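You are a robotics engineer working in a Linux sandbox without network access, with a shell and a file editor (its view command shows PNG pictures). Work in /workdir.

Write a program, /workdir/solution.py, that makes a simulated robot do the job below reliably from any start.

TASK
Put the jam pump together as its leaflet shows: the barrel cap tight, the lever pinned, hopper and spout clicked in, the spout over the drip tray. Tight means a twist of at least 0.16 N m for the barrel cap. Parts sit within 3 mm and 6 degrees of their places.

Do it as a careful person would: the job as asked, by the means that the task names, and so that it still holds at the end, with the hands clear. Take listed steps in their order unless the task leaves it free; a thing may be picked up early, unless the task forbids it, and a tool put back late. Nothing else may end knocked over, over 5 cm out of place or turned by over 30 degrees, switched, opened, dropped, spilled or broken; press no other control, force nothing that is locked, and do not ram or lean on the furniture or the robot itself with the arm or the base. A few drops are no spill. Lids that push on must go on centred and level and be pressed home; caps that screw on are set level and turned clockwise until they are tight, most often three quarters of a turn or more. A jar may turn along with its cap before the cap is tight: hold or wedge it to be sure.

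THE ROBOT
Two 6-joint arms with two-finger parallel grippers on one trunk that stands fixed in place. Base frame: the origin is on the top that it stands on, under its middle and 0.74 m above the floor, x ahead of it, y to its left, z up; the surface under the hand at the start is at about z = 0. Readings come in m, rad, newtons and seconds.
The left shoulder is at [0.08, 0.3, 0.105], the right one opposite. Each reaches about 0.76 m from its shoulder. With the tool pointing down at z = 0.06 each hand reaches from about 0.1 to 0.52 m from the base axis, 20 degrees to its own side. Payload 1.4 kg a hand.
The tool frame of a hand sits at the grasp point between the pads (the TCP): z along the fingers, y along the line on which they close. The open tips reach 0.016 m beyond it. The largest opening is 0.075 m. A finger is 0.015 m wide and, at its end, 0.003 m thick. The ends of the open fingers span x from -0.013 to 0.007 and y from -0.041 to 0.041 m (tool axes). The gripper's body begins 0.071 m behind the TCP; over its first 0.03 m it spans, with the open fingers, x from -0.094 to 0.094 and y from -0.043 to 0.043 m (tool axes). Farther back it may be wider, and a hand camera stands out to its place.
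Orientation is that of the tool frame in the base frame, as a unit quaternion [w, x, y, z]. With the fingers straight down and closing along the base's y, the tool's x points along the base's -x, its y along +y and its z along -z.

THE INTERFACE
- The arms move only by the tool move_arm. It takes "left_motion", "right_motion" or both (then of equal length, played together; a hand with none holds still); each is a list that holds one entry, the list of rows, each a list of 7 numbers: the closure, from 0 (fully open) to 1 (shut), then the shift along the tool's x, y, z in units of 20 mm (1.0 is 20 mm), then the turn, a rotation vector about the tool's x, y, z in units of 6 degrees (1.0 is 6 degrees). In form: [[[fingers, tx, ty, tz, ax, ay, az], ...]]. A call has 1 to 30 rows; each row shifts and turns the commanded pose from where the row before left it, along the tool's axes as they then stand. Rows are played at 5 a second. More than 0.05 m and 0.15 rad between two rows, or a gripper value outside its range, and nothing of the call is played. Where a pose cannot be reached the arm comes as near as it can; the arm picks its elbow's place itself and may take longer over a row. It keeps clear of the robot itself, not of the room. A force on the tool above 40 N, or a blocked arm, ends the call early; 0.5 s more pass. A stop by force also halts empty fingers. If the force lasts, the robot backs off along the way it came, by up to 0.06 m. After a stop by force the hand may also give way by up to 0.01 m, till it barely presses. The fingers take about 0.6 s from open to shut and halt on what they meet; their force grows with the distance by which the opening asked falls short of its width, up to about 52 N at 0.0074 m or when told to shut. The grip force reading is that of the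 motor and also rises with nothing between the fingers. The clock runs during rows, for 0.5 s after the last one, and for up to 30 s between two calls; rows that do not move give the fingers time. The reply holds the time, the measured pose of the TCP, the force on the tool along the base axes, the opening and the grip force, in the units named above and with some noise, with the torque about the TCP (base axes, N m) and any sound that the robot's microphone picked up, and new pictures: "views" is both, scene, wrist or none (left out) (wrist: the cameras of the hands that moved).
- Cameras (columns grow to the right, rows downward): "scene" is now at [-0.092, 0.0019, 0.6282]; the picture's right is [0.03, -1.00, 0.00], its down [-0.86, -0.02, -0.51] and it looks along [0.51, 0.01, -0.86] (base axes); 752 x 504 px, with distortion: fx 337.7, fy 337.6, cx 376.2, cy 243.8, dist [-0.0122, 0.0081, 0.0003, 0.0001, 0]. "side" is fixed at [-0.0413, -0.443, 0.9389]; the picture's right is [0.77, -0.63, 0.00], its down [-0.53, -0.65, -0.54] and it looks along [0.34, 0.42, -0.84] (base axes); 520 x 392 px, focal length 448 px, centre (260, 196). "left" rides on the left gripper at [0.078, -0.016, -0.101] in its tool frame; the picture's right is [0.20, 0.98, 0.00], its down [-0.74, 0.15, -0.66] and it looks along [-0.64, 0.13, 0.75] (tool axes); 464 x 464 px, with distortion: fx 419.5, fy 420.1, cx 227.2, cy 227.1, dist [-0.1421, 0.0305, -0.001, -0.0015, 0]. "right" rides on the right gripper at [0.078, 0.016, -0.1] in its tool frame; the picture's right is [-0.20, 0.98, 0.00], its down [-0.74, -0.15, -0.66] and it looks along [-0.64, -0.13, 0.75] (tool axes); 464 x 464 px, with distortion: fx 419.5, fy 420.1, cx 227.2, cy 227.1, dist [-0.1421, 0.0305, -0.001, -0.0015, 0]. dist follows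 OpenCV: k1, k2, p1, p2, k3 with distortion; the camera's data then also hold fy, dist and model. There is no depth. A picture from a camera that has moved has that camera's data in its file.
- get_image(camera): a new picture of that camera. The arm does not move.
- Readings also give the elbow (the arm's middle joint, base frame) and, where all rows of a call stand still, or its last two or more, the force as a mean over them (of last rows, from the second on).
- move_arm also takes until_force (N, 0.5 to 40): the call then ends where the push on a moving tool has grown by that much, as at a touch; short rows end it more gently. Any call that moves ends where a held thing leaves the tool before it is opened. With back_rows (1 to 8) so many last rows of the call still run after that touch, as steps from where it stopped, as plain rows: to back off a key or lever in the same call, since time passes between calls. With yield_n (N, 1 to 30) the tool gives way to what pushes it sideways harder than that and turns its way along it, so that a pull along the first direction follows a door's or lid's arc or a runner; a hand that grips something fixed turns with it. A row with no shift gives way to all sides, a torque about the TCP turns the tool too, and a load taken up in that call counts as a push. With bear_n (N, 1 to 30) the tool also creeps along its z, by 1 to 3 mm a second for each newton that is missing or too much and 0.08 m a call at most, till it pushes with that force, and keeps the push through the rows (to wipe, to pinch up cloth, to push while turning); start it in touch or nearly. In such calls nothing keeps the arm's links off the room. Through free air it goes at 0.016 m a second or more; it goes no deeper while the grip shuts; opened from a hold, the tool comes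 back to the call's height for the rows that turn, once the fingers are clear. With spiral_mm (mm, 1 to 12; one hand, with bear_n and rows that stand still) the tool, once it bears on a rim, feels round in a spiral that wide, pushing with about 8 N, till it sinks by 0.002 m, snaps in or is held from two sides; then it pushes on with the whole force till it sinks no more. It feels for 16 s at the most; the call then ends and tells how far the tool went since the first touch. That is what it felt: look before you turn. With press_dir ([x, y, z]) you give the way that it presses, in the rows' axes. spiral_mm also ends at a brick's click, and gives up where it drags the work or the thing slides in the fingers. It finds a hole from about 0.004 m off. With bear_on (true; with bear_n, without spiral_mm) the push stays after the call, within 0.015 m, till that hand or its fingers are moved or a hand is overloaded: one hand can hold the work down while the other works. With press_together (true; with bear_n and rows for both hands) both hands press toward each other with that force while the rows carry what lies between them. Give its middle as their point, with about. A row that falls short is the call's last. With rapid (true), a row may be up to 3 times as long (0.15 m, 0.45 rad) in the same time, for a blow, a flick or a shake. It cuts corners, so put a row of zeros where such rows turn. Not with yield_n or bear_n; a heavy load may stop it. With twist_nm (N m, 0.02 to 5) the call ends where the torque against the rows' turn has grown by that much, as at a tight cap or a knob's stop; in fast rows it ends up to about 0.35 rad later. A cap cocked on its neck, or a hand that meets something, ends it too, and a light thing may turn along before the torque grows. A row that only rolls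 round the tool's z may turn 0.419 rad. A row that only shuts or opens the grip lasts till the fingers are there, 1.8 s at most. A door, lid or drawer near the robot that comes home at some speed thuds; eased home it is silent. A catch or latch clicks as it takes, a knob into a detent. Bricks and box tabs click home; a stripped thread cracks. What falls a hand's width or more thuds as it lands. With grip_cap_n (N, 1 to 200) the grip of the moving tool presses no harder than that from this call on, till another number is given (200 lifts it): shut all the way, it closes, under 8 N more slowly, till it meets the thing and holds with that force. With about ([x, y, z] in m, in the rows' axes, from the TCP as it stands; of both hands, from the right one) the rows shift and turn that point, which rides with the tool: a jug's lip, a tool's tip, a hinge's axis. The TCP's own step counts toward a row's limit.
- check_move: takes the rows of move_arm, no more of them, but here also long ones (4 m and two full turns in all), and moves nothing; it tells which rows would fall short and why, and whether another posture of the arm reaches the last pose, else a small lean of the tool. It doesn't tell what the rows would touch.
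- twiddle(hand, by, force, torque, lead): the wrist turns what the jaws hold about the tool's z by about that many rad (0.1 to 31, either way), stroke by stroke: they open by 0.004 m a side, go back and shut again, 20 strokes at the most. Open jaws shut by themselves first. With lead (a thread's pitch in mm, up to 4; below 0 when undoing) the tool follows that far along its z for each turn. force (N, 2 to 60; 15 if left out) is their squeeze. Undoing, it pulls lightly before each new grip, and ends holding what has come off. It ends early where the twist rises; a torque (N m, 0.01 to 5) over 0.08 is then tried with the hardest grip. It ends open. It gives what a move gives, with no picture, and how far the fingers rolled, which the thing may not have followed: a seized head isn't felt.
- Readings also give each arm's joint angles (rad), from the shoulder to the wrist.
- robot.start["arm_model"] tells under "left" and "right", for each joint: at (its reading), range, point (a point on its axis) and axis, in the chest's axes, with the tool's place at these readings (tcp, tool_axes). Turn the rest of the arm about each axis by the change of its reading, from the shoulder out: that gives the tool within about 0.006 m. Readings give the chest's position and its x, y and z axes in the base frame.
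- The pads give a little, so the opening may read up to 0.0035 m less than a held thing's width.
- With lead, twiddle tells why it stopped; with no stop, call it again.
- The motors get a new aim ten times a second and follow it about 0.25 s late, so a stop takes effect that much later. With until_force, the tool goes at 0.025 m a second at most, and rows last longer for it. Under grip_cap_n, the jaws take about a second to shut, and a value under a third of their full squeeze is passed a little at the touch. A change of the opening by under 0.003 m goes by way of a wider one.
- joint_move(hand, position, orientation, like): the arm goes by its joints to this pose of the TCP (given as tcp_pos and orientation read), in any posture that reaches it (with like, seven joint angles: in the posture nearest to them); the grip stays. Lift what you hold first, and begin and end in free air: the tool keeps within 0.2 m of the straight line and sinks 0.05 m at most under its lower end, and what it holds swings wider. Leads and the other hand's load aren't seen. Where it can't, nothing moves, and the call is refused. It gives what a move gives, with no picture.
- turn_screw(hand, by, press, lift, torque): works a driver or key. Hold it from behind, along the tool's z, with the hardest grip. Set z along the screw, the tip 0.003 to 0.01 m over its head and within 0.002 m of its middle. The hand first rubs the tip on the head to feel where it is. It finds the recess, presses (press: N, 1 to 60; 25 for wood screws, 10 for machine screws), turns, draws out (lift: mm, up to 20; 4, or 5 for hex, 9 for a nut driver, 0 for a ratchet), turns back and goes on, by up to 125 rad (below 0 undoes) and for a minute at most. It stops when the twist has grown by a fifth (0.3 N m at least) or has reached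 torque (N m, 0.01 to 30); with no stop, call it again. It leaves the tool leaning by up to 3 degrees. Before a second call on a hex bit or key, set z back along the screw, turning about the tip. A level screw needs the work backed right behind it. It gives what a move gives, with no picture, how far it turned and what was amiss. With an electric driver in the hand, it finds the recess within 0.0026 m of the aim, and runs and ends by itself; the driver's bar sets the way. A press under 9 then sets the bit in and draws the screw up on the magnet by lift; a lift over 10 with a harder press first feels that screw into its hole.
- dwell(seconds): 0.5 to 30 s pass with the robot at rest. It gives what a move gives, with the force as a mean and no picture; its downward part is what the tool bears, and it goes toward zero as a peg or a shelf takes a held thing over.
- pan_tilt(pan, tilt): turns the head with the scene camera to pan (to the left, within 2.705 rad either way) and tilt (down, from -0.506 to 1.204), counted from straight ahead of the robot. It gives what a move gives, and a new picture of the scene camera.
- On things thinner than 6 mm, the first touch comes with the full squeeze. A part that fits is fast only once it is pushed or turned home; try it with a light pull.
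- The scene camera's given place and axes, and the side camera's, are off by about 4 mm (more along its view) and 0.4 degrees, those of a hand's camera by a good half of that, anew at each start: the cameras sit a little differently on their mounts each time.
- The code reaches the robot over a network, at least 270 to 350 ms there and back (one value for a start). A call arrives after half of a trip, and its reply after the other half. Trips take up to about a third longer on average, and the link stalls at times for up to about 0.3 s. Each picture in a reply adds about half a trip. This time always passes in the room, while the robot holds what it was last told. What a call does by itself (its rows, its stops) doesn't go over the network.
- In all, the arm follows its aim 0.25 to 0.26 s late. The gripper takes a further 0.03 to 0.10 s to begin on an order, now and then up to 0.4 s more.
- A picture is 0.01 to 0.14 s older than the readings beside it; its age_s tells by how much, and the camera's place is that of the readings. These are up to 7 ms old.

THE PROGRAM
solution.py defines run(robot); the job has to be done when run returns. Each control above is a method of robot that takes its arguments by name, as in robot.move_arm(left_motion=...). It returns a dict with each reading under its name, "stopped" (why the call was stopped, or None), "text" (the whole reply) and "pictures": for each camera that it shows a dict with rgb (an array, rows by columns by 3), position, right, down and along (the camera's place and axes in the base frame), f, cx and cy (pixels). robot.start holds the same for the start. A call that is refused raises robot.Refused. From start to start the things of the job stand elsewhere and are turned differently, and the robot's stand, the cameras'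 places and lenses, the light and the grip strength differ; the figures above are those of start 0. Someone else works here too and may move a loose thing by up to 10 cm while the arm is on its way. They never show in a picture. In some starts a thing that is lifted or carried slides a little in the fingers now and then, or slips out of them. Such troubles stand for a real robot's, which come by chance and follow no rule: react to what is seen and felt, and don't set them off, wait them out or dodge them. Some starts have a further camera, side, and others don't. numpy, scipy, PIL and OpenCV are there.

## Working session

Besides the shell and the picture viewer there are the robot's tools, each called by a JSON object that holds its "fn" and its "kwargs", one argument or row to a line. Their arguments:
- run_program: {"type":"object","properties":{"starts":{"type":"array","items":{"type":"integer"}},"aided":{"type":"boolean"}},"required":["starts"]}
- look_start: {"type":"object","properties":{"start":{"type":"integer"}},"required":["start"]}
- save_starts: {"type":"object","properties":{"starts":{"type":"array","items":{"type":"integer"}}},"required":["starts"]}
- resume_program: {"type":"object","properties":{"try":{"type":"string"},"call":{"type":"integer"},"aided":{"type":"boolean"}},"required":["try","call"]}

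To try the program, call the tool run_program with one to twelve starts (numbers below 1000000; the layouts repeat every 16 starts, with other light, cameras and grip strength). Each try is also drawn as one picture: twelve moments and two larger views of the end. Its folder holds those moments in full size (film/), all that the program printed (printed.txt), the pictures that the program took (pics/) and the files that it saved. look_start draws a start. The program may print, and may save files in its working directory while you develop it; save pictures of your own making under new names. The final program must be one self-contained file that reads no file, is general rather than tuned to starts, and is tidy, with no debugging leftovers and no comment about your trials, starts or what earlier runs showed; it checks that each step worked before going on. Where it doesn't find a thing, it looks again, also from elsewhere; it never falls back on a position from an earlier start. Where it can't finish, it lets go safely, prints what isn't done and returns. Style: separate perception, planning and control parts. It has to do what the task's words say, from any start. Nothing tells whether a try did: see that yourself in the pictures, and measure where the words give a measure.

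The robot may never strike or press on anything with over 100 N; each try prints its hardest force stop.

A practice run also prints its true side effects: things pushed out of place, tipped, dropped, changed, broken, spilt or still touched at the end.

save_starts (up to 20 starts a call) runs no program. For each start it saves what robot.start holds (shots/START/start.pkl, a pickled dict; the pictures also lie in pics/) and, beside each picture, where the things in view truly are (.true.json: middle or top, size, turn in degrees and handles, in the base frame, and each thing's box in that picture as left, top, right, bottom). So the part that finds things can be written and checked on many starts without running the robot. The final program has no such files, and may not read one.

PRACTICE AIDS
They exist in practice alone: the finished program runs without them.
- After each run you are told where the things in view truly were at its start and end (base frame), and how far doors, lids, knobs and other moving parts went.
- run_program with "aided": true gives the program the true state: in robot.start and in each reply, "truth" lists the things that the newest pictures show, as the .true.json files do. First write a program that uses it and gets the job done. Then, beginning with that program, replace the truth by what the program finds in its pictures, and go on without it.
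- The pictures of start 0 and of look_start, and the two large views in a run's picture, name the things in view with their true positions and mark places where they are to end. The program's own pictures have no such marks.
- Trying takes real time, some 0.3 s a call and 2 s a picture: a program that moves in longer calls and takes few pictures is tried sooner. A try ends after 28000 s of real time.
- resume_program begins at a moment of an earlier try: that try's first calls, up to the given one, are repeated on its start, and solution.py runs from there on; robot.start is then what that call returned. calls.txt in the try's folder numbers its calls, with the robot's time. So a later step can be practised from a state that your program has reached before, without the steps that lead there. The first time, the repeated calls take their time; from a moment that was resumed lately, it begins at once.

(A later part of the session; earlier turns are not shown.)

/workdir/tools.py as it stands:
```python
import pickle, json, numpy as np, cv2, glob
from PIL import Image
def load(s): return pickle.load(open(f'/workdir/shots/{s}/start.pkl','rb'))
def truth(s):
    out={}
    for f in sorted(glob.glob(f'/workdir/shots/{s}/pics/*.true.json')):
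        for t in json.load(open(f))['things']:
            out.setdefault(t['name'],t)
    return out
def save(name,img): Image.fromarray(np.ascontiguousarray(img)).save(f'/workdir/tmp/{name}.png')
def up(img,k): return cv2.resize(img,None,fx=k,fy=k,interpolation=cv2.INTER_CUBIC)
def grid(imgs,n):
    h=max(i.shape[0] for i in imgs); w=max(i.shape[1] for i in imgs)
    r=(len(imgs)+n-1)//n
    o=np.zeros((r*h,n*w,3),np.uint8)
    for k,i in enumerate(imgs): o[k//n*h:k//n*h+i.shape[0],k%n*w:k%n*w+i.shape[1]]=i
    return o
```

View /workdir/tmp/g0.png

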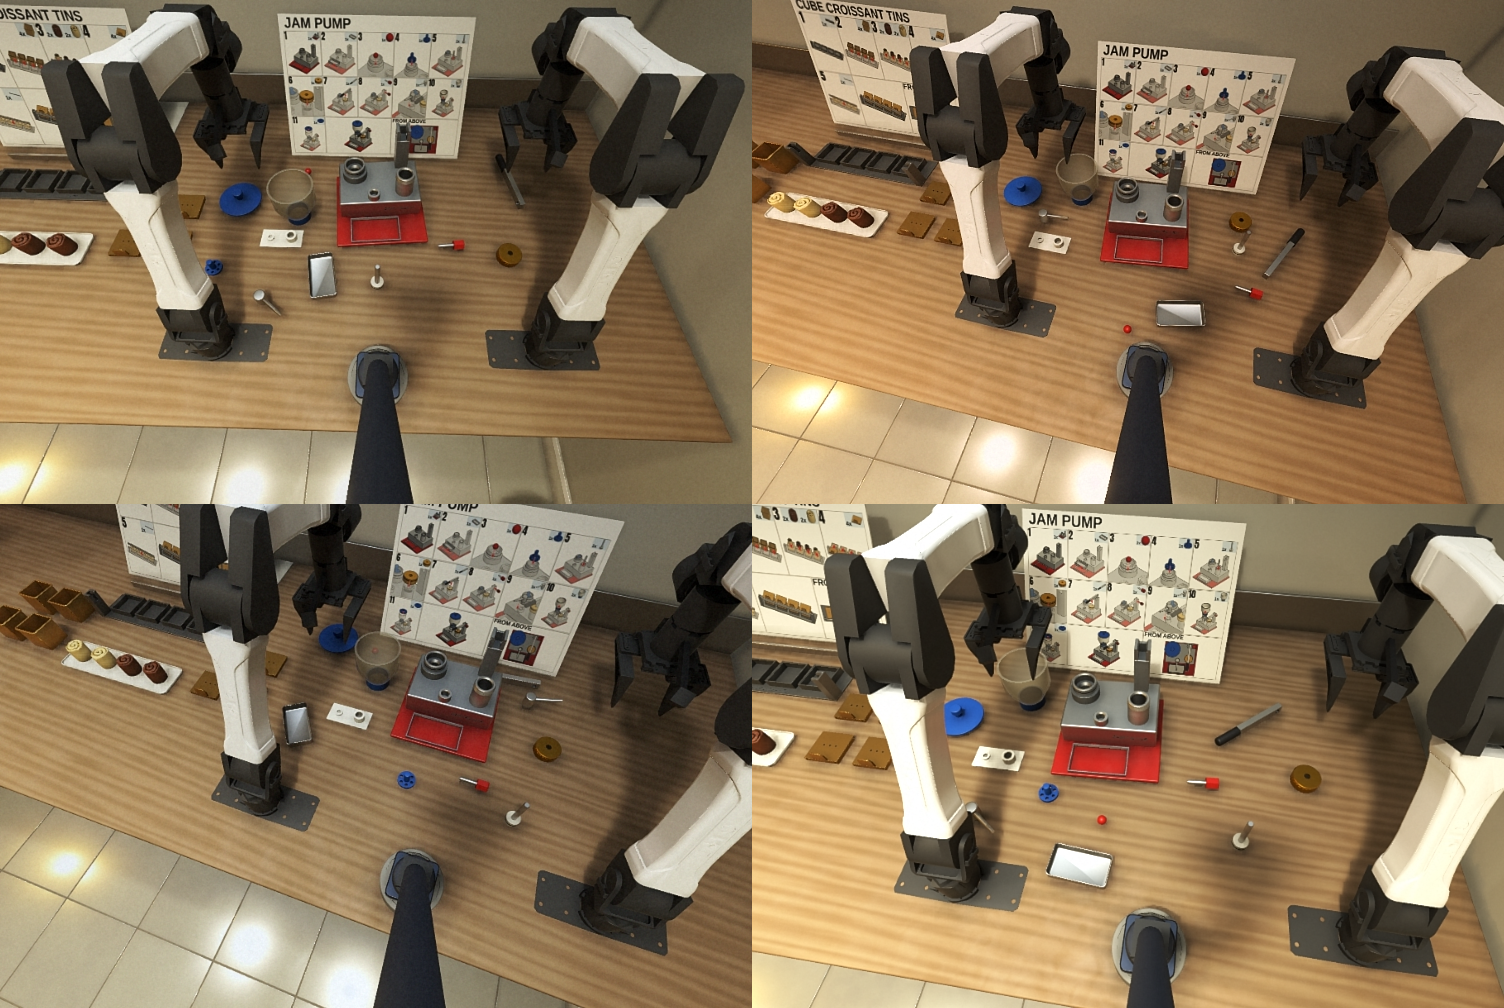

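View /workdir/tmp/g2.png

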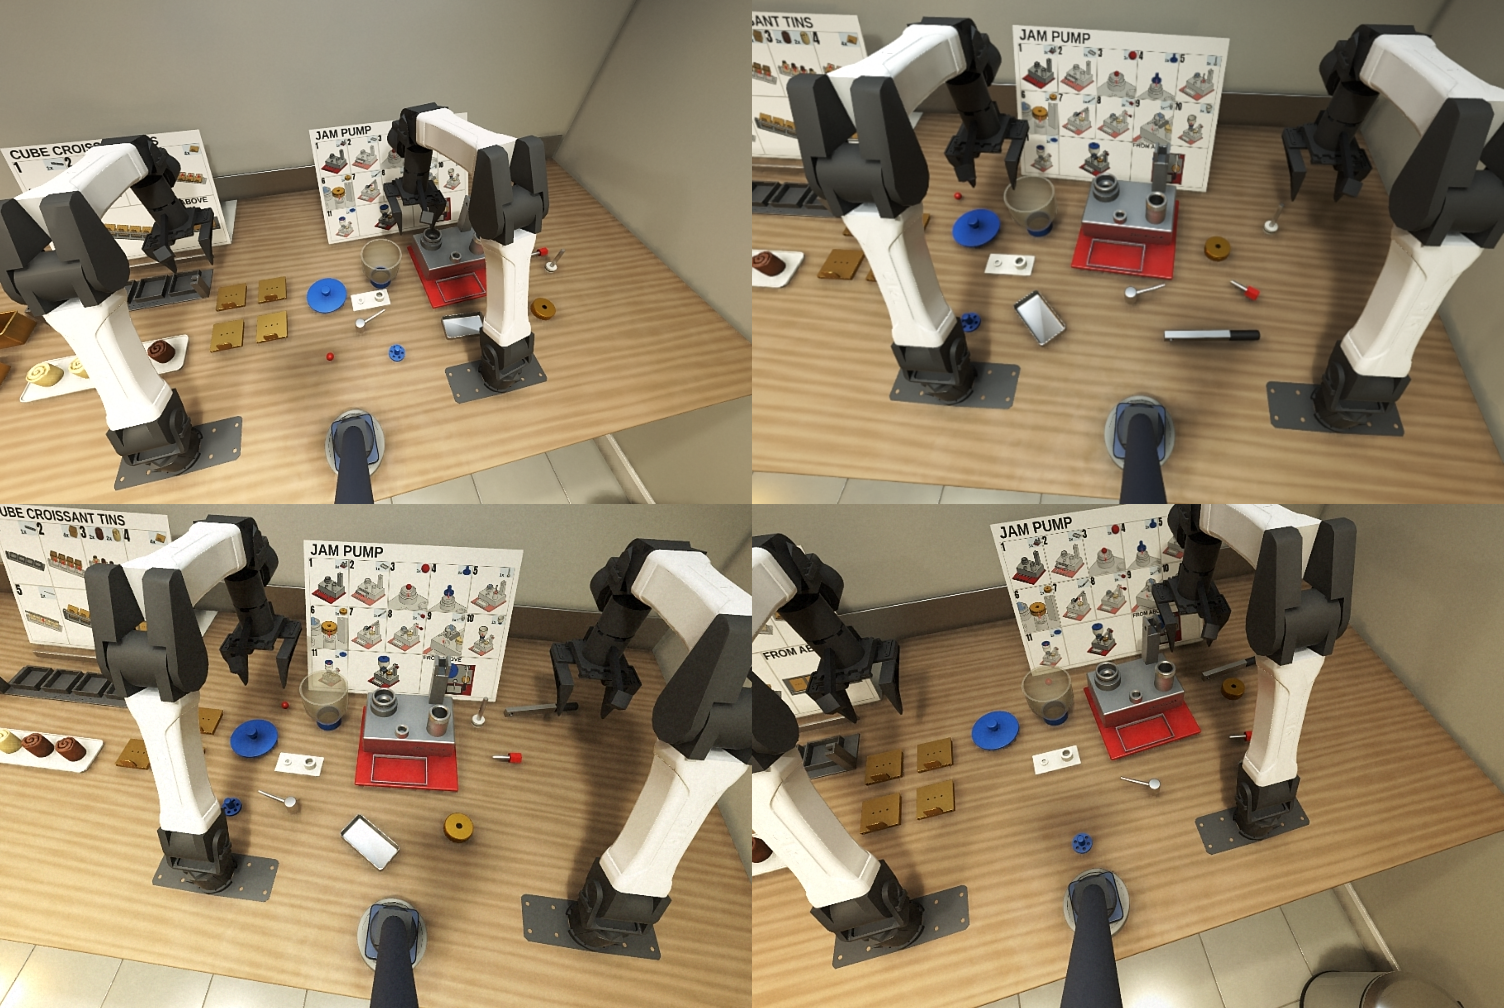

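View /workdir/tmp/g3.png

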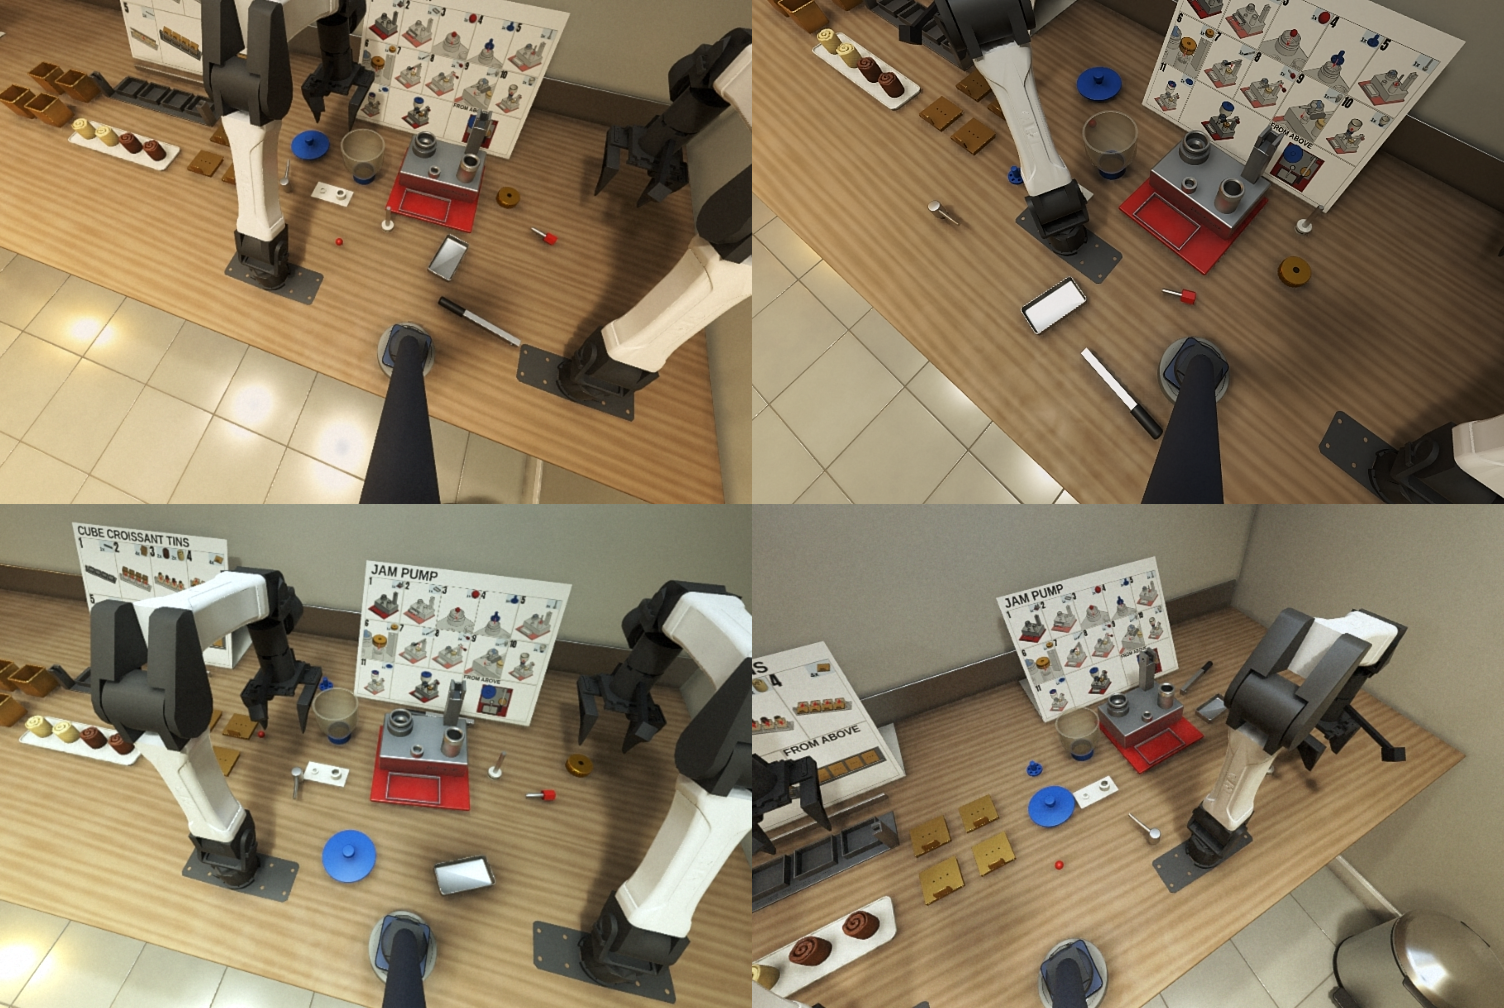

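```bash
cd /workdir; mkdir -p dev; cat > dev/base0.py <<'E'
import numpy as np, cv2, pickle, os, time
from scipy.spatial.transform import Rotation as Rot
def quatR(q): return Rot.from_quat([q[1],q[2],q[3],q[0]]).as_matrix()
def Rquat(R):
    x,y,z,w=Rot.from_matrix(R).as_quat(); return [w,x,y,z]
def rv(v): return Rot.from_rotvec(v).as_matrix()
def logR(R): return Rot.from_matrix(R).as_rotvec()
def Rz(a): return rv([0,0,a])
def Ry(a): return rv([0,a,0])
def Rx(a): return rv([a,0,0])
DOWN=np.diag([-1.,1,-1])
D=np.pi/180
def tool(yaw=0,pitch=0): return Rz(yaw*D)@Ry(-pitch*D)@DOWN
class Bot:
    def __init__(s,robot):
        s.r=robot; s.last=robot.start; s.log=[]
        s.cmd={h:s.pose(h) for h in ('left','right')}
        s.grip={'left':0.,'right':0.}
    def pose(s,h): return np.array(s.last[h+'_tcp_pos']),quatR(s.last[h+'_orientation'])
    def rows(s,h,p,R,grip=None,step=0.04,ang=0.13,hold=0):
        p0,R0=s.cmd[h]; w=logR(R0.T@R)
        n=max(1,int(np.ceil(max(np.linalg.norm(p-p0)/step,np.linalg.norm(w)/ang))))
        g=s.grip[h] if grip is None else grip
        out=[];Rc=R0
        for i in range(n):
            out.append([g,*(Rc.T@(p-p0)/n/0.02),*(w/n/(6*D))]); Rc=Rc@rv(w/n)
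        out+= [[g,0,0,0,0,0,0]]*hold
        return [[float(x) for x in r] for r in out]
    def go(s,h,p,R,grip=None,step=0.04,hold=0,views='none',**kw):
        p=np.array(p,float); rows=s.rows(h,p,R,grip,step,hold=hold)
        for i in range(0,len(rows),30):
            s.last=s.r.move_arm(**{h+'_motion':[rows[i:i+30]]},views=views if i+30>=len(rows) else 'none',**kw)
            if s.last['stopped']: print('STOP',s.last['stopped']); break
        s.cmd[h]=(p,R)
        if grip is not None: s.grip[h]=grip
        q,Q=s.pose(h)
        print(h,'t',s.last['t'],'cmd',p.round(4),'err',((q-p)*1000).round(1),'rot',(logR(Q@R.T)/D).round(1),'F',s.last[h+'_contact_force'],'w',s.last[h+'_width'],'q',s.last[h+'_joint angles'])
        s.log.append(s.last)
        return s.last
    def dump(s,name='log.pkl'): pickle.dump(s.log,open(name,'wb'))
E
cat dev/base0.py - > solution.py <<'E'
def run(robot):
    print(os.getcwd(), os.path.exists('/workdir/dev/base0.py'), os.cpu_count())
    print([m for m in dir(robot) if not m.startswith('_')])
    b=Bot(robot)
    print(robot.start.get('truth'))
    b.go('left',[0.40,0.3,0.25],tool(0,0))
    print(b.last['text'])
    for y,yaw in ((0.15,0),(0.05,0),(-0.05,0),(-0.12,0)):
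        b.go('left',[0.50,y,0.23],tool(yaw,20),views='wrist')
    print(b.last['text'])
    for y,yaw in ((-0.12,0),(-0.03,0),(0.06,0),(0.15,0)):
        b.go('left',[0.53,y,0.20],tool(yaw,25),views='wrist')
    b.go('left',[0.45,0.15,0.22],tool(0,0),views='wrist')
    b.go('left',[0.45,0.02,0.22],tool(0,0),views='wrist')
    b.go('left',[0.38,0.02,0.21],tool(0,-15),views='wrist')
    b.go('left',[0.32,0.02,0.13],tool(0,0),views='wrist')
    b.go('left',[0.30,0.02,0.20],tool(0,0),views='wrist')
    b.dump()
E
```

```text
(no output)
```

{"fn": "run_program", "kwargs": {
  "starts": [0],
  "aided": true
}}

```text
start 0: the program ran to its end; ended at 23 s after 14 calls; force stops 0; side effects: pump hopper is still touched; picture: runs/002_start0/film.png
truly, at the start (base frame, m): jam pump base middle [0.371, 0.003, 0.083], turned -85.0 degrees; drip tray middle [0.195, 0.117, 0.009], turned -170.0 degrees; valve ball middle [0.475, 0.181, 0.008], turned -167.0 degrees; valve cage middle [0.21, 0.344, 0.015], turned 125.0 degrees; pump piston middle [0.183, 0.005, 0.04], turned -113.0 degrees; pump lever middle [0.462, -0.309, 0.009], turned 100.0 degrees; hinge pin middle [0.274, -0.15, 0.01], turned -84.0 degrees; hopper lid middle [0.386, 0.327, 0.017], turned -109.0 degrees; barrel cap middle [0.253, -0.271, 0.009], turned 104.0 degrees; filling spout middle [0.123, 0.206, 0.021], turned -39.0 degrees; jam hopper middle [0.348, 0.186, 0.052], turned -81.0 degrees; sliding lid middle [0.364, 0.446, 0.014], turned -90.0 degrees; sliding lid middle [0.264, 0.446, 0.014], turned -90.0 degrees; sliding lid middle [0.364, 0.542, 0.014], turned -90.0 degrees; sliding lid middle [0.264, 0.542, 0.014], turned -90.0 degrees; leaflet middle [0.629,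 0.02, 0.133], turned -90.0 degrees
truly, at the end (base frame, m): jam pump base middle [0.371, 0.003, 0.083], turned -85.0 degrees; drip tray middle [0.195, 0.117, 0.009], turned -170.0 degrees; valve ball middle [0.475, 0.181, 0.008], turned -167.0 degrees; valve cage middle [0.21, 0.344, 0.015], turned 125.0 degrees; pump piston middle [0.183, 0.005, 0.04], turned -113.0 degrees; pump lever middle [0.462, -0.309, 0.009], turned 100.0 degrees; hinge pin middle [0.274, -0.15, 0.01], turned -84.0 degrees; hopper lid middle [0.386, 0.327, 0.017], turned -109.0 degrees; barrel cap middle [0.253, -0.271, 0.009], turned 104.0 degrees; filling spout middle [0.123, 0.206, 0.021], turned -39.0 degrees; jam hopper middle [0.337, 0.189, 0.056], turned -84.0 degrees; sliding lid middle [0.364, 0.446, 0.014], turned -90.0 degrees; sliding lid middle [0.264, 0.446, 0.014], turned -90.0 degrees; leaflet middle [0.629, 0.02, 0.133], turned -90.0 degrees; sliding lid middle [0.364, 0.542, 0.014], turned -90.0 degrees; sliding lid middle [0.264, 0.542, 0.014], turned -90.0 degrees
2.9] rot [-0.4  0.4 -0.3] F [-0.5, 0.8, -0.6] w 0.075 q [0.524, 1.007, 0.0, 0.293, 1.539, 1.731, 0.494]
t: 7.4
left_tcp_pos: [0.4944, 0.0565, 0.1271]
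left_orientation: [0.17, 0.002, 0.985, -0.004]
left_contact_force: [-0.5, 0.8, -0.6]
left_ft_torque: [-0.01, -0.04, -0.02]
left_width: 0.075
left_grasp_force: 0.0
left_joint angles: [0.524, 1.007, 0.0, 0.293, 1.539, 1.731, 0.494]
left_elbow: [0.2709, 0.179, 0.246]
left hand out of reach, approached as far as the arm can: row 1 (row 1: joint 4 at its end (1 is at the shoulder); short by 0.03 m and 0.0 rad)
right_tcp_pos: [0.3984, -0.2971, 0.1255]
right_orientation: [-0.012, 0.001, 1.0, 0.001]
right_contact_force: [-0.1, -0.3, 0.8]
right_ft_torque: [0.01, 0.02, -0.01]
right_width: 0.075
right_grasp_force: 0.0
right_joint angles: [0.007, 0.461, 0.0, 1.258, 1.447, 1.569, 0.007]
right_elbow: [0.1969, -0.2988, 0.3421]
left joints allow a turn about the tool's z of: [0.0, -1.571]
chest position: [-0.0, 0.0001, 0.105]
chest axes: [[1.0, 0.0, 0.0], [0.0, 1.0, 0.0], [0.0, 0.0, 1.0]]
head pan, tilt: [0.028, 1.037]
left t 8.9 cmd [ 0.53 -0.12  0.2 ] err [  -5.6  173.3 -102.9] rot [-0.6  0.2  0.1] F [-2.9, 1.5, -0.5] w 0.075 q [0.513, 0.908, 0.0, 0.634, 1.213, 1.77, 0.478]
left t 10.5 cmd [ 0.53 -0.03  0.2 ] err [  -6.   176.4 -106. ] rot [-0.1  0.4  0.3] F [4.9, -2.5, 1.0] w 0.075 q [0.34, 0.653, 0.0, 1.094, 0.99, 1.71, 0.318]
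left t 12.3 cmd [0.53 0.06 0.2 ] err [  -4.7  177.4 -108. ] rot [-0.1  0.6  0.3] F [3.5, -1.0, 2.0] w 0.075 q [0.141, 0.55, 0.0, 1.264, 0.904, 1.63, 0.136]
left t 14.0 cmd [0.53 0.15 0.2 ] err [  -5.8  177.2 -108.5] rot [-0.2  0.6  0.3] F [1.5, 0.7, 0.4] w 0.075 q [-0.063, 0.531, 0.0, 1.297, 0.888, 1.545, -0.051]
left t 16.0 cmd [0.45 0.15 0.22] err [  -6.4  177.3 -104. ] rot [-0.7  0.2  0.1] F [-3.5, -1.1, -1.3] w 0.075 q [-0.068, 0.654, 0.0, 0.99, 1.501, 1.559, -0.066]
left t 17.9 cmd [0.45 0.02 0.22] err [  -4.7  177.1 -103.7] rot [-0.9  0.1 -0.1] F [3.0, -0.2, 0.4] w 0.075 q [0.23, 0.723, 0.0, 0.874, 1.543, 1.555, 0.227]
left t 19.2 cmd [0.38 0.02 0.21] err [ 65.4 177.4 -93.9] rot [ -0.9 -14.9   0. ] F [-1.0, -0.3, 0.8] w 0.075 q [0.229, 0.723, 0.0, 0.874, 1.543, 1.555, 0.227]
left t 21.0 cmd [0.32 0.02 0.13] err [  88.   175.7 -107.6] rot [ -0.6 -15.2  -0.1] F [1.9, -0.6, 0.5] w 0.075 q [0.288, 0.335, 0.0, 1.834, 0.714, 1.634, 0.276]
left t 22.4 cmd [0.3  0.02 0.2 ] err [  69.8  176.5 -116. ] rot [ -0.6 -15.1  -0.2] F [0.7, -0.2, -1.7] w 0.075 q [0.318, 0.143, 0.0, 1.822, 0.923, 1.641, 0.305]
```

```bash
cd /workdir; ls runs/002_start0 runs/002_start0/pics | head -40; cut -c1-400 runs/002_start0/printed.txt | head -40; cat runs/002_start0/calls.txt | cut -c1-250
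```

```text
runs/002_start0:
calls.txt
film
film.png
log.pkl
pics
printed.txt
solution.py

runs/002_start0/pics:
000_left.json
000_left.png
000_right.json
000_right.png
000_scene.json
000_scene.png
000_side.json
000_side.png
002_left.json
002_left.png
003_left.json
003_left.png
004_left.json
004_left.png
006_left.json
006_left.png
007_left.json
007_left.png
008_left.json
008_left.png
009_left.json
009_left.png
011_left.json
011_left.png
012_left.json
012_left.png
013_left.json
013_left.png
015_left.json
015_left.png
/workdir/runs/002_start0 True 2
['Refused', 'start']
[{'name': 'jam pump base', 'centre': [0.371, 0.003, 0.083], 'size': [0.196, 0.196, 0.165], 'yaw': -85.0, 'tilt': 0, 'foot_top_z': [0.0, 0.165]}, {'name': 'drip tray', 'centre': [0.195, 0.117, 0.009], 'size': [0.096, 0.052, 0.017], 'yaw': -170.0, 'tilt': 0, 'foot_top_z': [0.0, 0.017]}, {'name': 'valve ball', 'centre': [0.475, 0.181, 0.008], 'size': [0.016, 0.016, 0.016], 'yaw': -167.0, 'tilt': 0, '
left t 1.1 cmd [0.4  0.3  0.25] err [  -3.4   -3.4 -100.9] rot [-0.2  0.6 -0.1] F [-1.5, 0.1, -0.8] w 0.075 q [0.007, 0.454, 0.0, 1.171, 1.527, 1.567, 0.005]
t: 1.1
left_tcp_pos: [0.3966, 0.2966, 0.1491]
left_orientation: [-0.005, 0.001, 1.0, -0.002]
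left_contact_force: [-1.5, 0.1, -0.8]
left_ft_torque: [0.02, 0.01, -0.02]
left_width: 0.075
left_grasp_force: 0.1
left_joint angles: [0.007, 0.454, 0.0, 1.171, 1.527, 1.567, 0.005]
left_elbow: [0.1961, 0.2991, 0.342]
left hand out of reach, approached as far as the arm can: row 2 (row 2: joint 4 at its end (1 is at the shoulder); short by 0.036 m and 0.0 rad)
right_tcp_pos: [0.3985, -0.2971, 0.1255]
right_orientation: [-0.012, 0.001, 1.0, 0.001]
right_contact_force: [0.4, -0.4, 0.0]
right_ft_torque: [0.03, 0.01, 0.02]
right_width: 0.075
right_grasp_force: 0.0
right_joint angles: [0.007, 0.461, 0.0, 1.258, 1.447, 1.569, 0.007]
right_elbow: [0.1969, -0.2988, 0.3421]
left joints allow a turn about the tool's z of: [2.094, -2.094]
chest position: [-0.0, 0.0001, 0.105]
chest axes: [[1.0, 0.0, 0.0], [0.0, 1.0, 0.0], [0.0, 0.0, 1.0]]
head pan, tilt: [0.028, 1.037]
left t 3.1 cmd [0.5  0.15 0.23] err [ -3.8  -4.6 -98.7] rot [-0.1  0.9 -0.4] F [-4.2, 1.2, -2.0] w 0.075 q [0.349, 0.665, 0.0, 0.906, 1.257, 1.679, 0.326]
left t 4.8 cmd [0.5  0.05 0.23] err [  -5.7   14.2 -101.9] rot [ 0.   1.1 -0.2] F [2.0, 0.3, 0.1] w 0.075 q [0.51, 1.0, 0.0, 0.302, 1.55, 1.73, 0.482]
left t 6.1 cmd [ 0.5  -0.05  0.23] err [  -5.   111.6 -100.7] rot [-0.2  0.7 -0.2] F [-2.1, 1.2, -0.7] w 0.075 q [0.513, 0.997, 0.0, 0.305, 1.539, 1.731, 0.487]
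left t 7.4 cmd [ 0.5  -0.12  0.23] err [  -5.6  176.5 -102.9] rot [-0.4  0.4 -0.3] F [-0.5, 0.8, -0.6] w 0.075 q [0.524, 1.007, 0.0, 0.293, 1.539, 1.731, 0.494]
t: 7.4
left_tcp_pos: [0.4944, 0.0565, 0.1271]
left_orientation: [0.17, 0.002, 0.985, -0.004]
left_contact_force: [-0.5, 0.8, -0.6]
left_ft_torque: [-0.01, -0.04, -0.02]
left_width: 0.075
left_grasp_force: 0.0
left_joint angles: [0.524, 1.007, 0.0, 0.293, 1.539, 1.731, 0.494]
left_elbow: [0.2709, 0.179, 0.246]
left hand out of reach, approached as far as the arm can: row 1 (row 1: joint 4 at its end (1 is at the shoulder); short by 0.03 m and 0.0 rad)
1 1.1 s move_arm
2 3.1 s move_arm
3 4.8 s move_arm
4 6.1 s move_arm
5 7.4 s move_arm
6 8.9 s move_arm
7 10.5 s move_arm
8 12.3 s move_arm
9 14.0 s move_arm
10 16.0 s move_arm
11 17.9 s move_arm
12 19.2 s move_arm
13 21.0 s move_arm
14 22.4 s move_arm
```

```bash
cd /workdir; cat > dev/kin0.py <<'E'
import sys; sys.path.insert(0,'/workdir')
from tools import *
from dev.base0 import *
for s in (0,13,15):
  d=load(s)
  for h in ('left','right'):
    m=d['arm_model'][h]
    P=np.array(m['point']);A=np.array(m['axis']);q=np.array(m['at'])
    # bring to zero config
    T=np.eye(4);T[:3,:3]=np.array(m['tool_axes']).T;T[:3,3]=m['tcp']
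    q0=np.array([0,0,0,0,0,np.pi/2,0])
    P=P.copy();A=A.copy()
    for j in range(7):
        if j==2: continue
        R=rv(A[j]/np.linalg.norm(A[j])*(q0[j]-q[j]))
        for k in range(j+1,7):
            P[k]=P[j]+R@(P[k]-P[j]);A[k]=R@A[k]
        T[:3,3]=P[j]+R@(T[:3,3]-P[j]);T[:3,:3]=R@T[:3,:3]
    print(s,h);print(np.c_[P,A].round(4).tolist());print(T.round(4).tolist())
E
python3 dev/kin0.py; python3 -c "
from tools import *
import glob
f=sorted(glob.glob('runs/002_start0/pics/0*_left.png'))[1:]
print(f)
save('a',grid([np.array(Image.open(x))[...,:3] for x in f[:8]],4))"
```

```text
0 left
[[0.06, 0.3, -0.0409, 0.0, 0.0, -1.0], [0.08, 0.2999, 0.0, -0.0, 1.0, 0.0], [0.08, 0.2999, 0.0, 0.0, 0.0, 0.0], [0.08, 0.3, 0.264, -0.0, 1.0, 0.0], [0.0199, 0.3, 0.509, -0.0, 1.0, -0.0], [-0.0195, 0.3, 0.5831, -1.0, -0.0, 0.0], [0.02, 0.3, 0.6184, -0.0001, 0.0, -1.0]]
[[1.0001, -0.0, 0.0001, 0.064], [-0.0, 1.0, -0.0, 0.3], [-0.0001, 0.0, 1.0, 0.7494], [0.0, 0.0, 0.0, 1.0]]
0 right
[[0.06, -0.3, -0.0409, 0.0, 0.0, 1.0], [0.08, -0.3, -0.0, -0.0, 1.0, 0.0], [0.08, -0.3, -0.0, 0.0, 0.0, 0.0], [0.08, -0.3, 0.264, -0.0, 1.0, 0.0], [0.02, -0.3, 0.509, -0.0, 1.0, 0.0], [-0.0195, -0.3, 0.583, 1.0, 0.0, -0.0001], [0.0201, -0.3, 0.6183, 0.0001, -0.0001, 1.0]]
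[[1.0, 0.0001, 0.0001, 0.0641], [0.0, 1.0, -0.0001, -0.3], [-0.0001, 0.0, 1.0, 0.7493], [0.0, 0.0, 0.0, 1.0]]
13 left
[[0.06, 0.3, -0.0409, 0.0, 0.0, -1.0], [0.08, 0.3, 0.0, 0.0, 1.0, 0.0], [0.08, 0.3, 0.0, 0.0, 0.0, 0.0], [0.0801, 0.3, 0.264, 0.0, 1.0, -0.0], [0.02, 0.3, 0.5089, 0.0, 1.0, 0.0], [-0.0196, 0.3, 0.5828, -1.0, 0.0, -0.0001], [0.02, 0.3, 0.6182, 0.0002, -0.0, -1.0]]
[[1.0, 0.0001, -0.0002, 0.0638], [-0.0001, 1.0, 0.0, 0.3], [0.0002, -0.0, 1.0, 0.7492], [0.0, 0.0, 0.0, 1.0]]
13 right
[[0.06, -0.3, -0.0409, 0.0, 0.0, 1.0], [0.08, -0.3, 0.0, 0.0, 1.0, 0.0], [0.08, -0.3, 0.0, 0.0, 0.0, 0.0], [0.08, -0.3, 0.264, 0.0, 1.0, 0.0], [0.0199, -0.3, 0.509, 0.0, 1.0, 0.0], [-0.0197, -0.3, 0.583, 1.0, -0.0, 0.0], [0.0199, -0.3, 0.6183, -0.0001, -0.0, 1.0]]
[[1.0, 0.0, -0.0001, 0.0639], [-0.0001, 1.0, -0.0, -0.3], [0.0, 0.0, 1.0, 0.7493], [0.0, 0.0, 0.0, 1.0]]
15 left
[[0.06, 0.3, -0.0409, 0.0, 0.0, -1.0], [0.08, 0.3, -0.0, -0.0001, 1.0, 0.0], [0.08, 0.3, -0.0, 0.0, 0.0, 0.0], [0.08, 0.3, 0.2641, -0.0001, 1.0, -0.0], [0.02, 0.3, 0.5091, -0.0001, 1.0, -0.0], [-0.0194, 0.3, 0.5831, -1.0, -0.0001, 0.0], [0.02, 0.3001, 0.6184, -0.0, -0.0, -1.0001]]
[[1.0, 0.0, 0.0, 0.0641], [0.0, 1.0, 0.0, 0.3], [-0.0, -0.0, 1.0001, 0.7494], [0.0, 0.0, 0.0, 1.0]]
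15 right
[[0.06, -0.3, -0.0409, 0.0, 0.0, 1.0], [0.08, -0.3, -0.0, -0.0001, 1.0, 0.0], [0.08, -0.3, -0.0, 0.0, 0.0, 0.0], [0.08, -0.3, 0.264, -0.0001, 1.0, 0.0], [0.02, -0.2999, 0.509, -0.0001, 1.0, -0.0], [-0.0195, -0.3, 0.583, 1.0, 0.0001, 0.0], [0.0199, -0.3, 0.6183, 0.0, 0.0, 1.0]]
[[1.0, -0.0001, 0.0, 0.064], [0.0001, 1.0, 0.0, -0.3], [-0.0, -0.0, 1.0, 0.7493], [0.0, 0.0, 0.0, 1.0]]
['runs/002_start0/pics/002_left.png', 'runs/002_start0/pics/003_left.png', 'runs/002_start0/pics/004_left.png', 'runs/002_start0/pics/006_left.png', 'runs/002_start0/pics/007_left.png', 'runs/002_start0/pics/008_left.png', 'runs/002_start0/pics/009_left.png', 'runs/002_start0/pics/011_left.png', 'runs/002_start0/pics/012_left.png', 'runs/002_start0/pics/013_left.png', 'runs/002_start0/pics/015_left.png', 'runs/002_start0/pics/016_left.png', 'runs/002_start0/pics/017_left.png']
```

View /workdir/tmp/a.png

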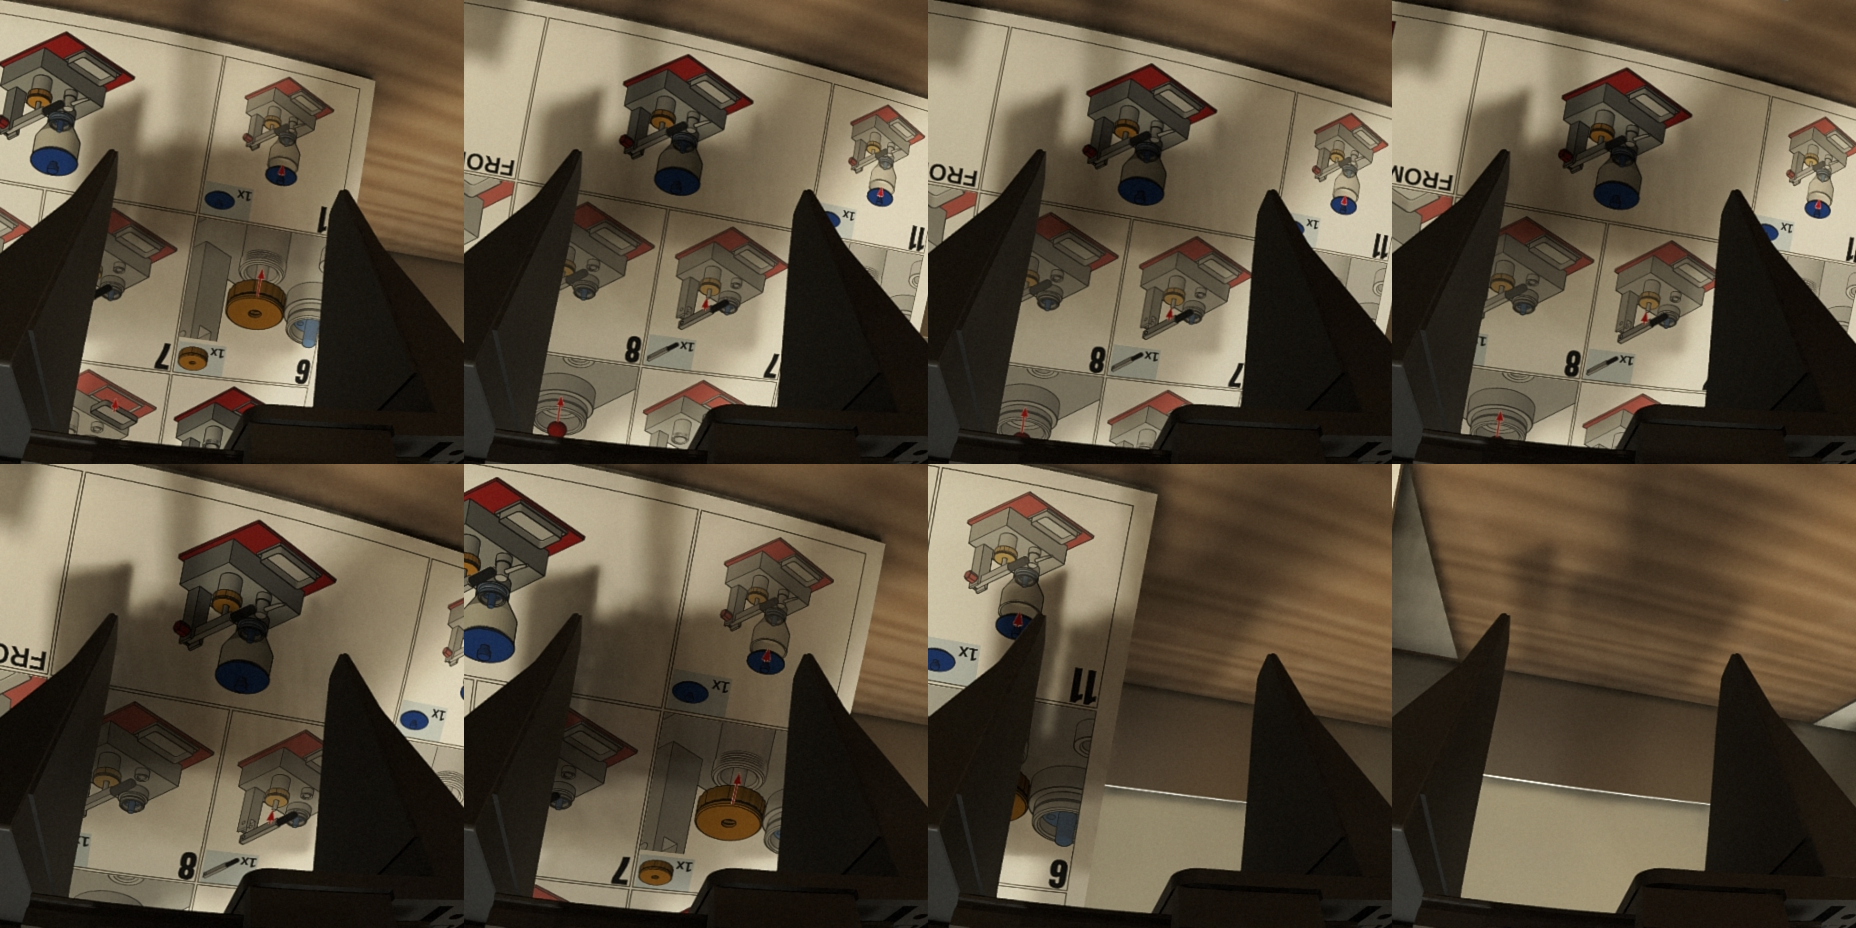

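```bash
cd /workdir; cat >> dev/base0.py <<'E'
SG={'left':-1,'right':1}
LO=np.array([-2.583,-1.536,0.035,-1.536,-1.536,-2.059]);HI=np.array([3.019,2.059,3.054,1.536,1.536,2.059])
def ik(h,p,R):
    s=SG[h]; W=np.array(p)-R@np.array([0.044,0,0.1663])
    dx,dy=W[0]-0.06,W[1]+s*0.3
    a=np.arctan2(dy,dx); M=Rz(-a)@R
    ph=np.arcsin(np.clip(-M[1,2],-1,1)); th=np.arctan2(M[0,2],M[2,2]); ps=np.arctan2(M[1,0],M[1,1])
    if th<-0.5: th+=2*np.pi
    r=np.hypot(dx,dy)-0.02-0.074*np.sin(th); z=W[2]-0.105-0.074*np.cos(th)
    L1,L2,off=0.264,np.hypot(.06,.245),np.arctan2(.06,.245)
    c=(r*r+z*z-L1*L1-L2*L2)/(2*L1*L2)
    if abs(c)>1: return None
    e=np.arccos(c); q2=np.arctan2(r,z)-np.arctan2(L2*np.sin(e),L1+L2*np.cos(e)); q4=e+off
    return np.array([s*a,q2,q4,th-q2-q4,s*ph,s*ps])
def margin(h,p,R):
    q=ik(h,p,R)
    return -9 if q is None else min((q-LO).min(),(HI-q).min())
CAMP={'left':np.array([0.078,-0.016,-0.101]),'right':np.array([0.078,0.016,-0.100])}
CAMA={'left':np.array([-0.64,0.13,0.75]),'right':np.array([-0.64,-0.13,0.75])}
def lookpose(h,target,R,dist):
    return np.array(target)-R@(CAMP[h]+CAMA[h]/np.linalg.norm(CAMA[h])*dist)
def safego(b,h,p,R,**kw):
    p0,R0=b.cmd[h]; w=logR(R0.T@R); p=np.array(p,float)
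    m=min(margin(h,p0+(p-p0)*t,R0@rv(w*t)) for t in np.linspace(0.05,1,20))
    if m<0.04:
        print('skip',h,p.round(3),m); return None
    return b.go(h,p,R,**kw)
E
python3 -c "
from dev.base0 import *
print(ik('left',[0.3966, 0.2968, 0.1187],quatR([-0.013, 0.0, 1.0, -0.002])))
print(ik('left',[0.4944, 0.0565, 0.1271],quatR([0.17, 0.002, 0.985, -0.004])))
for pitch in (0,10,20,30,45,60,90):
    o=[]
    for r in (0.1,0.15,0.2,0.25,0.3,0.35,0.4,0.45,0.5,0.55,0.6,0.65,0.7):
        zs=[z for z in np.arange(0,0.6,0.005) if margin('left',[0.06+r,0.3,z],tool(0,pitch))>0.05]
        o.append('%.2f:%s'%(r,'%d-%d'%(zs[0]*1000,zs[-1]*1000) if zs else '-'))
    print(pitch,' '.join(o))
"
cat dev/base0.py - > solution.py <<'E'
def run(robot):
    b=Bot(robot)
    safego(b,'left',[0.42,0.3,0.2],tool(0,30))
    safego(b,'right',[0.42,-0.3,0.2],tool(0,30))
    for h,ys in (('left',(0.17,0.10,0.03)),('right',(-0.14,-0.08,-0.02))):
        for z,pit in ((0.20,25),(0.13,25),(0.06,20)):
            for y in ys:
                R=tool(0,pit)
                p=lookpose(h,[0.535+z*0.37,y,z],R,0.185)
                if h=='right' and p[2]<0.19: p[2]=0.19
                safego(b,h,p,R,views='wrist')
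            ys=ys[::-1]
        safego(b,h,[0.47,-SG[h]*0.1,0.24],tool(0,30))
        safego(b,h,[0.42,-SG[h]*0.3,0.24],tool(0,30))
    b.dump()
E
```

```text
[ 0.00659161  0.45094074  1.29987372  1.41674991 -0.00417058  0.00653745]
[0.52294715 0.98561376 0.33706875 1.51579112 0.16066411 0.49429622]
0 0.10:0-135 0.15:0-155 0.20:0-165 0.25:0-165 0.30:0-155 0.35:0-135 0.40:0-100 0.45:0-40 0.50:- 0.55:- 0.60:- 0.65:- 0.70:-
10 0.10:0-150 0.15:0-180 0.20:0-200 0.25:0-205 0.30:0-200 0.35:0-185 0.40:0-160 0.45:0-120 0.50:0-45 0.55:- 0.60:- 0.65:- 0.70:-
20 0.10:0-175 0.15:0-210 0.20:0-235 0.25:0-245 0.30:0-245 0.35:0-240 0.40:0-220 0.45:0-185 0.50:0-130 0.55:0-25 0.60:- 0.65:- 0.70:-
30 0.10:0-205 0.15:0-250 0.20:0-275 0.25:0-290 0.30:0-295 0.35:0-290 0.40:0-275 0.45:0-245 0.50:0-200 0.55:0-130 0.60:0-10 0.65:- 0.70:-
45 0.10:75-270 0.15:5-315 0.20:0-345 0.25:0-365 0.30:0-370 0.35:0-365 0.40:0-355 0.45:0-325 0.50:0-290 0.55:0-240 0.60:0-170 0.65:0-60 0.70:-
60 0.10:- 0.15:115-400 0.20:45-425 0.25:35-440 0.30:0-445 0.35:0-440 0.40:0-425 0.45:0-400 0.50:0-370 0.55:0-330 0.60:0-280 0.65:0-210 0.70:0-95
90 0.10:- 0.15:- 0.20:235-570 0.25:160-575 0.30:155-575 0.35:100-565 0.40:80-555 0.45:65-540 0.50:35-515 0.55:0-485 0.60:0-445 0.65:0-395 0.70:0-330
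```

{"fn": "run_program", "kwargs": {
  "starts": [0],
  "aided": true
}}

```text
start 0: the program ran to its end; ended at 12 s after 7 calls; force stops 0; side effects: none; picture: runs/003_start0/film.png
truly, at the start (base frame, m): jam pump base middle [0.371, 0.003, 0.083], turned -85.0 degrees; drip tray middle [0.195, 0.117, 0.009], turned -170.0 degrees; valve ball middle [0.475, 0.181, 0.008], turned -167.0 degrees; valve cage middle [0.21, 0.344, 0.015], turned 125.0 degrees; pump piston middle [0.183, 0.005, 0.04], turned -113.0 degrees; pump lever middle [0.462, -0.309, 0.009], turned 100.0 degrees; hinge pin middle [0.274, -0.15, 0.01], turned -84.0 degrees; hopper lid middle [0.386, 0.327, 0.017], turned -109.0 degrees; barrel cap middle [0.253, -0.271, 0.009], turned 104.0 degrees; filling spout middle [0.123, 0.206, 0.021], turned -39.0 degrees; jam hopper middle [0.348, 0.186, 0.052], turned -81.0 degrees; sliding lid middle [0.364, 0.446, 0.014], turned -90.0 degrees; sliding lid middle [0.264, 0.446, 0.014], turned -90.0 degrees; sliding lid middle [0.364, 0.542, 0.014], turned -90.0 degrees; sliding lid middle [0.264, 0.542, 0.014], turned -90.0 degrees; leaflet middle [0.629, 0.02, 0.133], turned -90.0 degrees
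truly, at the end (base frame, m): jam pump base middle [0.371, 0.003, 0.083], turned -85.0 degrees; drip tray middle [0.195, 0.117, 0.009], turned -170.0 degrees; valve ball middle [0.475, 0.181, 0.008], turned -167.0 degrees; valve cage middle [0.21, 0.344, 0.015], turned 125.0 degrees; pump piston middle [0.183, 0.005, 0.04], turned -113.0 degrees; pump lever middle [0.462, -0.309, 0.009], turned 100.0 degrees; hinge pin middle [0.274, -0.15, 0.01], turned -84.0 degrees; hopper lid middle [0.386, 0.327, 0.017], turned -109.0 degrees; barrel cap middle [0.253, -0.271, 0.009], turned 104.0 degrees; filling spout middle [0.123, 0.206, 0.021], turned -39.0 degrees; jam hopper middle [0.348, 0.186, 0.052], turned -81.0 degrees; sliding lid middle [0.364, 0.446, 0.014], turned -90.0 degrees; sliding lid middle [0.264, 0.446, 0.014], turned -90.0 degrees; sliding lid middle [0.364, 0.542, 0.014], turned -90.0 degrees; sliding lid middle [0.264, 0.542, 0.014], turned -90.0 degrees; leaflet middle [0.629, 0.02, 0.133], turned -90.0 degrees
left t 1.7 cmd [0.42 0.3  0.2 ] err [ 1.4 -0.7  0.1] rot [ 0.1  0.1 -0.2] F [1.0, 0.1, 1.1] w 0.075 q [0.002, 0.059, 0.0, 1.504, 1.058, 1.571, -0.002]
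right t 3.7 cmd [ 0.42 -0.3   0.2 ] err [ 1.4 -0.1  1.1] rot [ 0.2 -0.   0.1] F [0.4, 1.4, 0.8] w 0.075 q [-0.002, 0.058, 0.0, 1.503, 1.058, 1.567, 0.0]
skip left [0.556 0.162 0.218] -9
skip left [0.556 0.092 0.218] -9
skip left [0.556 0.022 0.218] -9
skip left [0.53  0.022 0.148] -9
skip left [0.53  0.092 0.148] -9
left t 5.6 cmd [0.5296 0.1618 0.1476] err [-1.7  0.6  2. ] rot [-0.1  0.2 -0.2] F [-4.2, 1.0, -2.4] w 0.075 q [0.304, 0.698, 0.0, 0.794, 1.234, 1.695, 0.274]
left t 7.2 cmd [0.5054 0.1618 0.0822] err [0.4 0.4 0.9] rot [ 0.1 -0.1  0. ] F [4.6, -0.3, 2.7] w 0.075 q [0.311, 0.628, 0.0, 1.159, 1.019, 1.679, 0.29]
left t 8.7 cmd [0.5054 0.0918 0.0822] err [-1.5 -1.3  0.3] rot [-0.1 -0.  -0.2] F [-3.2, 2.7, -1.7] w 0.075 q [0.454, 0.768, 0.0, 0.929, 1.129, 1.717, 0.428]
skip left [0.505 0.022 0.082] -9
skip left [0.47 0.1  0.24] -0.08872831910592738
left t 11.1 cmd [0.42 0.3  0.24] err [ 1.1  1.4 -1.9] rot [0.1 0.5 0. ] F [-1.9, -0.6, -2.6] w 0.075 q [-0.003, 0.112, 0.0, 1.286, 1.227, 1.571, -0.003]
skip right [ 0.555 -0.132  0.218] -9
skip right [ 0.555 -0.072  0.218] -9
skip right [ 0.555 -0.012  0.218] -9
skip right [ 0.529 -0.012  0.19 ] -9
skip right [ 0.529 -0.072  0.19 ] -9
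skip right [ 0.529 -0.132  0.19 ] -9
skip right [ 0.505 -0.132  0.19 ] -9
skip right [ 0.505 -0.072  0.19 ] -9
skip right [ 0.505 -0.012  0.19 ] -9
skip right [ 0.47 -0.1   0.24] -0.08872831910592693
right t 12.2 cmd [ 0.42 -0.3   0.24] err [-0.2 -0.8  0.9] rot [ 0.1 -0.3 -0.1] F [-2.4, 0.6, -2.4] w 0.075 q [-0.003, 0.103, 0.0, 1.288, 1.225, 1.569, -0.002]
```

```bash
cd /workdir; cat dev/base0.py - > solution.py <<'E'
def run(robot):
    b=Bot(robot)
    safego(b,'left',[0.42,0.3,0.25],tool(0,45))
    safego(b,'right',[0.42,-0.3,0.25],tool(0,45))
    for h,ys in (('left',(0.17,0.10,0.03)),('right',(-0.14,-0.08,-0.02))):
        for z,pit in ((0.20,50),(0.13,40)) + (((0.06,22),) if h=='right' else ()):
            for y in ys:
                R=tool(SG[h]*12,pit)
                p=lookpose(h,[0.535+z*0.37,y,z],R,0.185)
                if p[2]<0.19 and y<0.08: p[2]=0.19
                safego(b,h,p,R,views='wrist')
            ys=ys[::-1]
        safego(b,h,[0.47,-SG[h]*0.1,0.24],tool(0,40))
        safego(b,h,[0.42,-SG[h]*0.3,0.24],tool(0,30))
    b.dump()
E
python3 - <<'E'
from dev.base0 import *
for h,ys in (('left',(0.17,0.10,0.03)),('right',(-0.14,-0.08,-0.02))):
        for z,pit in ((0.20,50),(0.13,40),(0.06,30)):
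            for y in ys:
                R=tool(SG[h]*12,pit)
                p=lookpose(h,[0.535+z*0.37,y,z],R,0.185)
                print(h,p.round(3),margin(h,p,R))
E
```

```text
left [0.553 0.174 0.193] 0.975859055309551
left [0.553 0.104 0.193] 0.9248586211188956
left [0.553 0.034 0.193] 0.8175663573986378
left [0.526 0.174 0.133] 0.9320734498559531
left [0.526 0.104 0.133] 0.8773748167897768
left [0.526 0.034 0.133] 0.7700626840194646
left [0.502 0.173 0.073] 0.8965310748760795
left [0.502 0.103 0.073] 0.8355718411795297
left [0.502 0.033 0.073] 0.7236024991926062
right [ 0.552 -0.144  0.194] 0.9578640463492594
right [ 0.552 -0.084  0.194] 0.8999913596347913
right [ 0.552 -0.024  0.194] 0.7941340235631764
right [ 0.526 -0.144  0.134] 0.9118962642826971
right [ 0.526 -0.084  0.134] 0.8512813738103777
right [ 0.526 -0.024  0.134] 0.7469364075504985
right [ 0.501 -0.143  0.074] 0.8732937474446307
right [ 0.501 -0.083  0.074] 0.8075462214692779
right [ 0.501 -0.023  0.074] 0.6997757588856128
```

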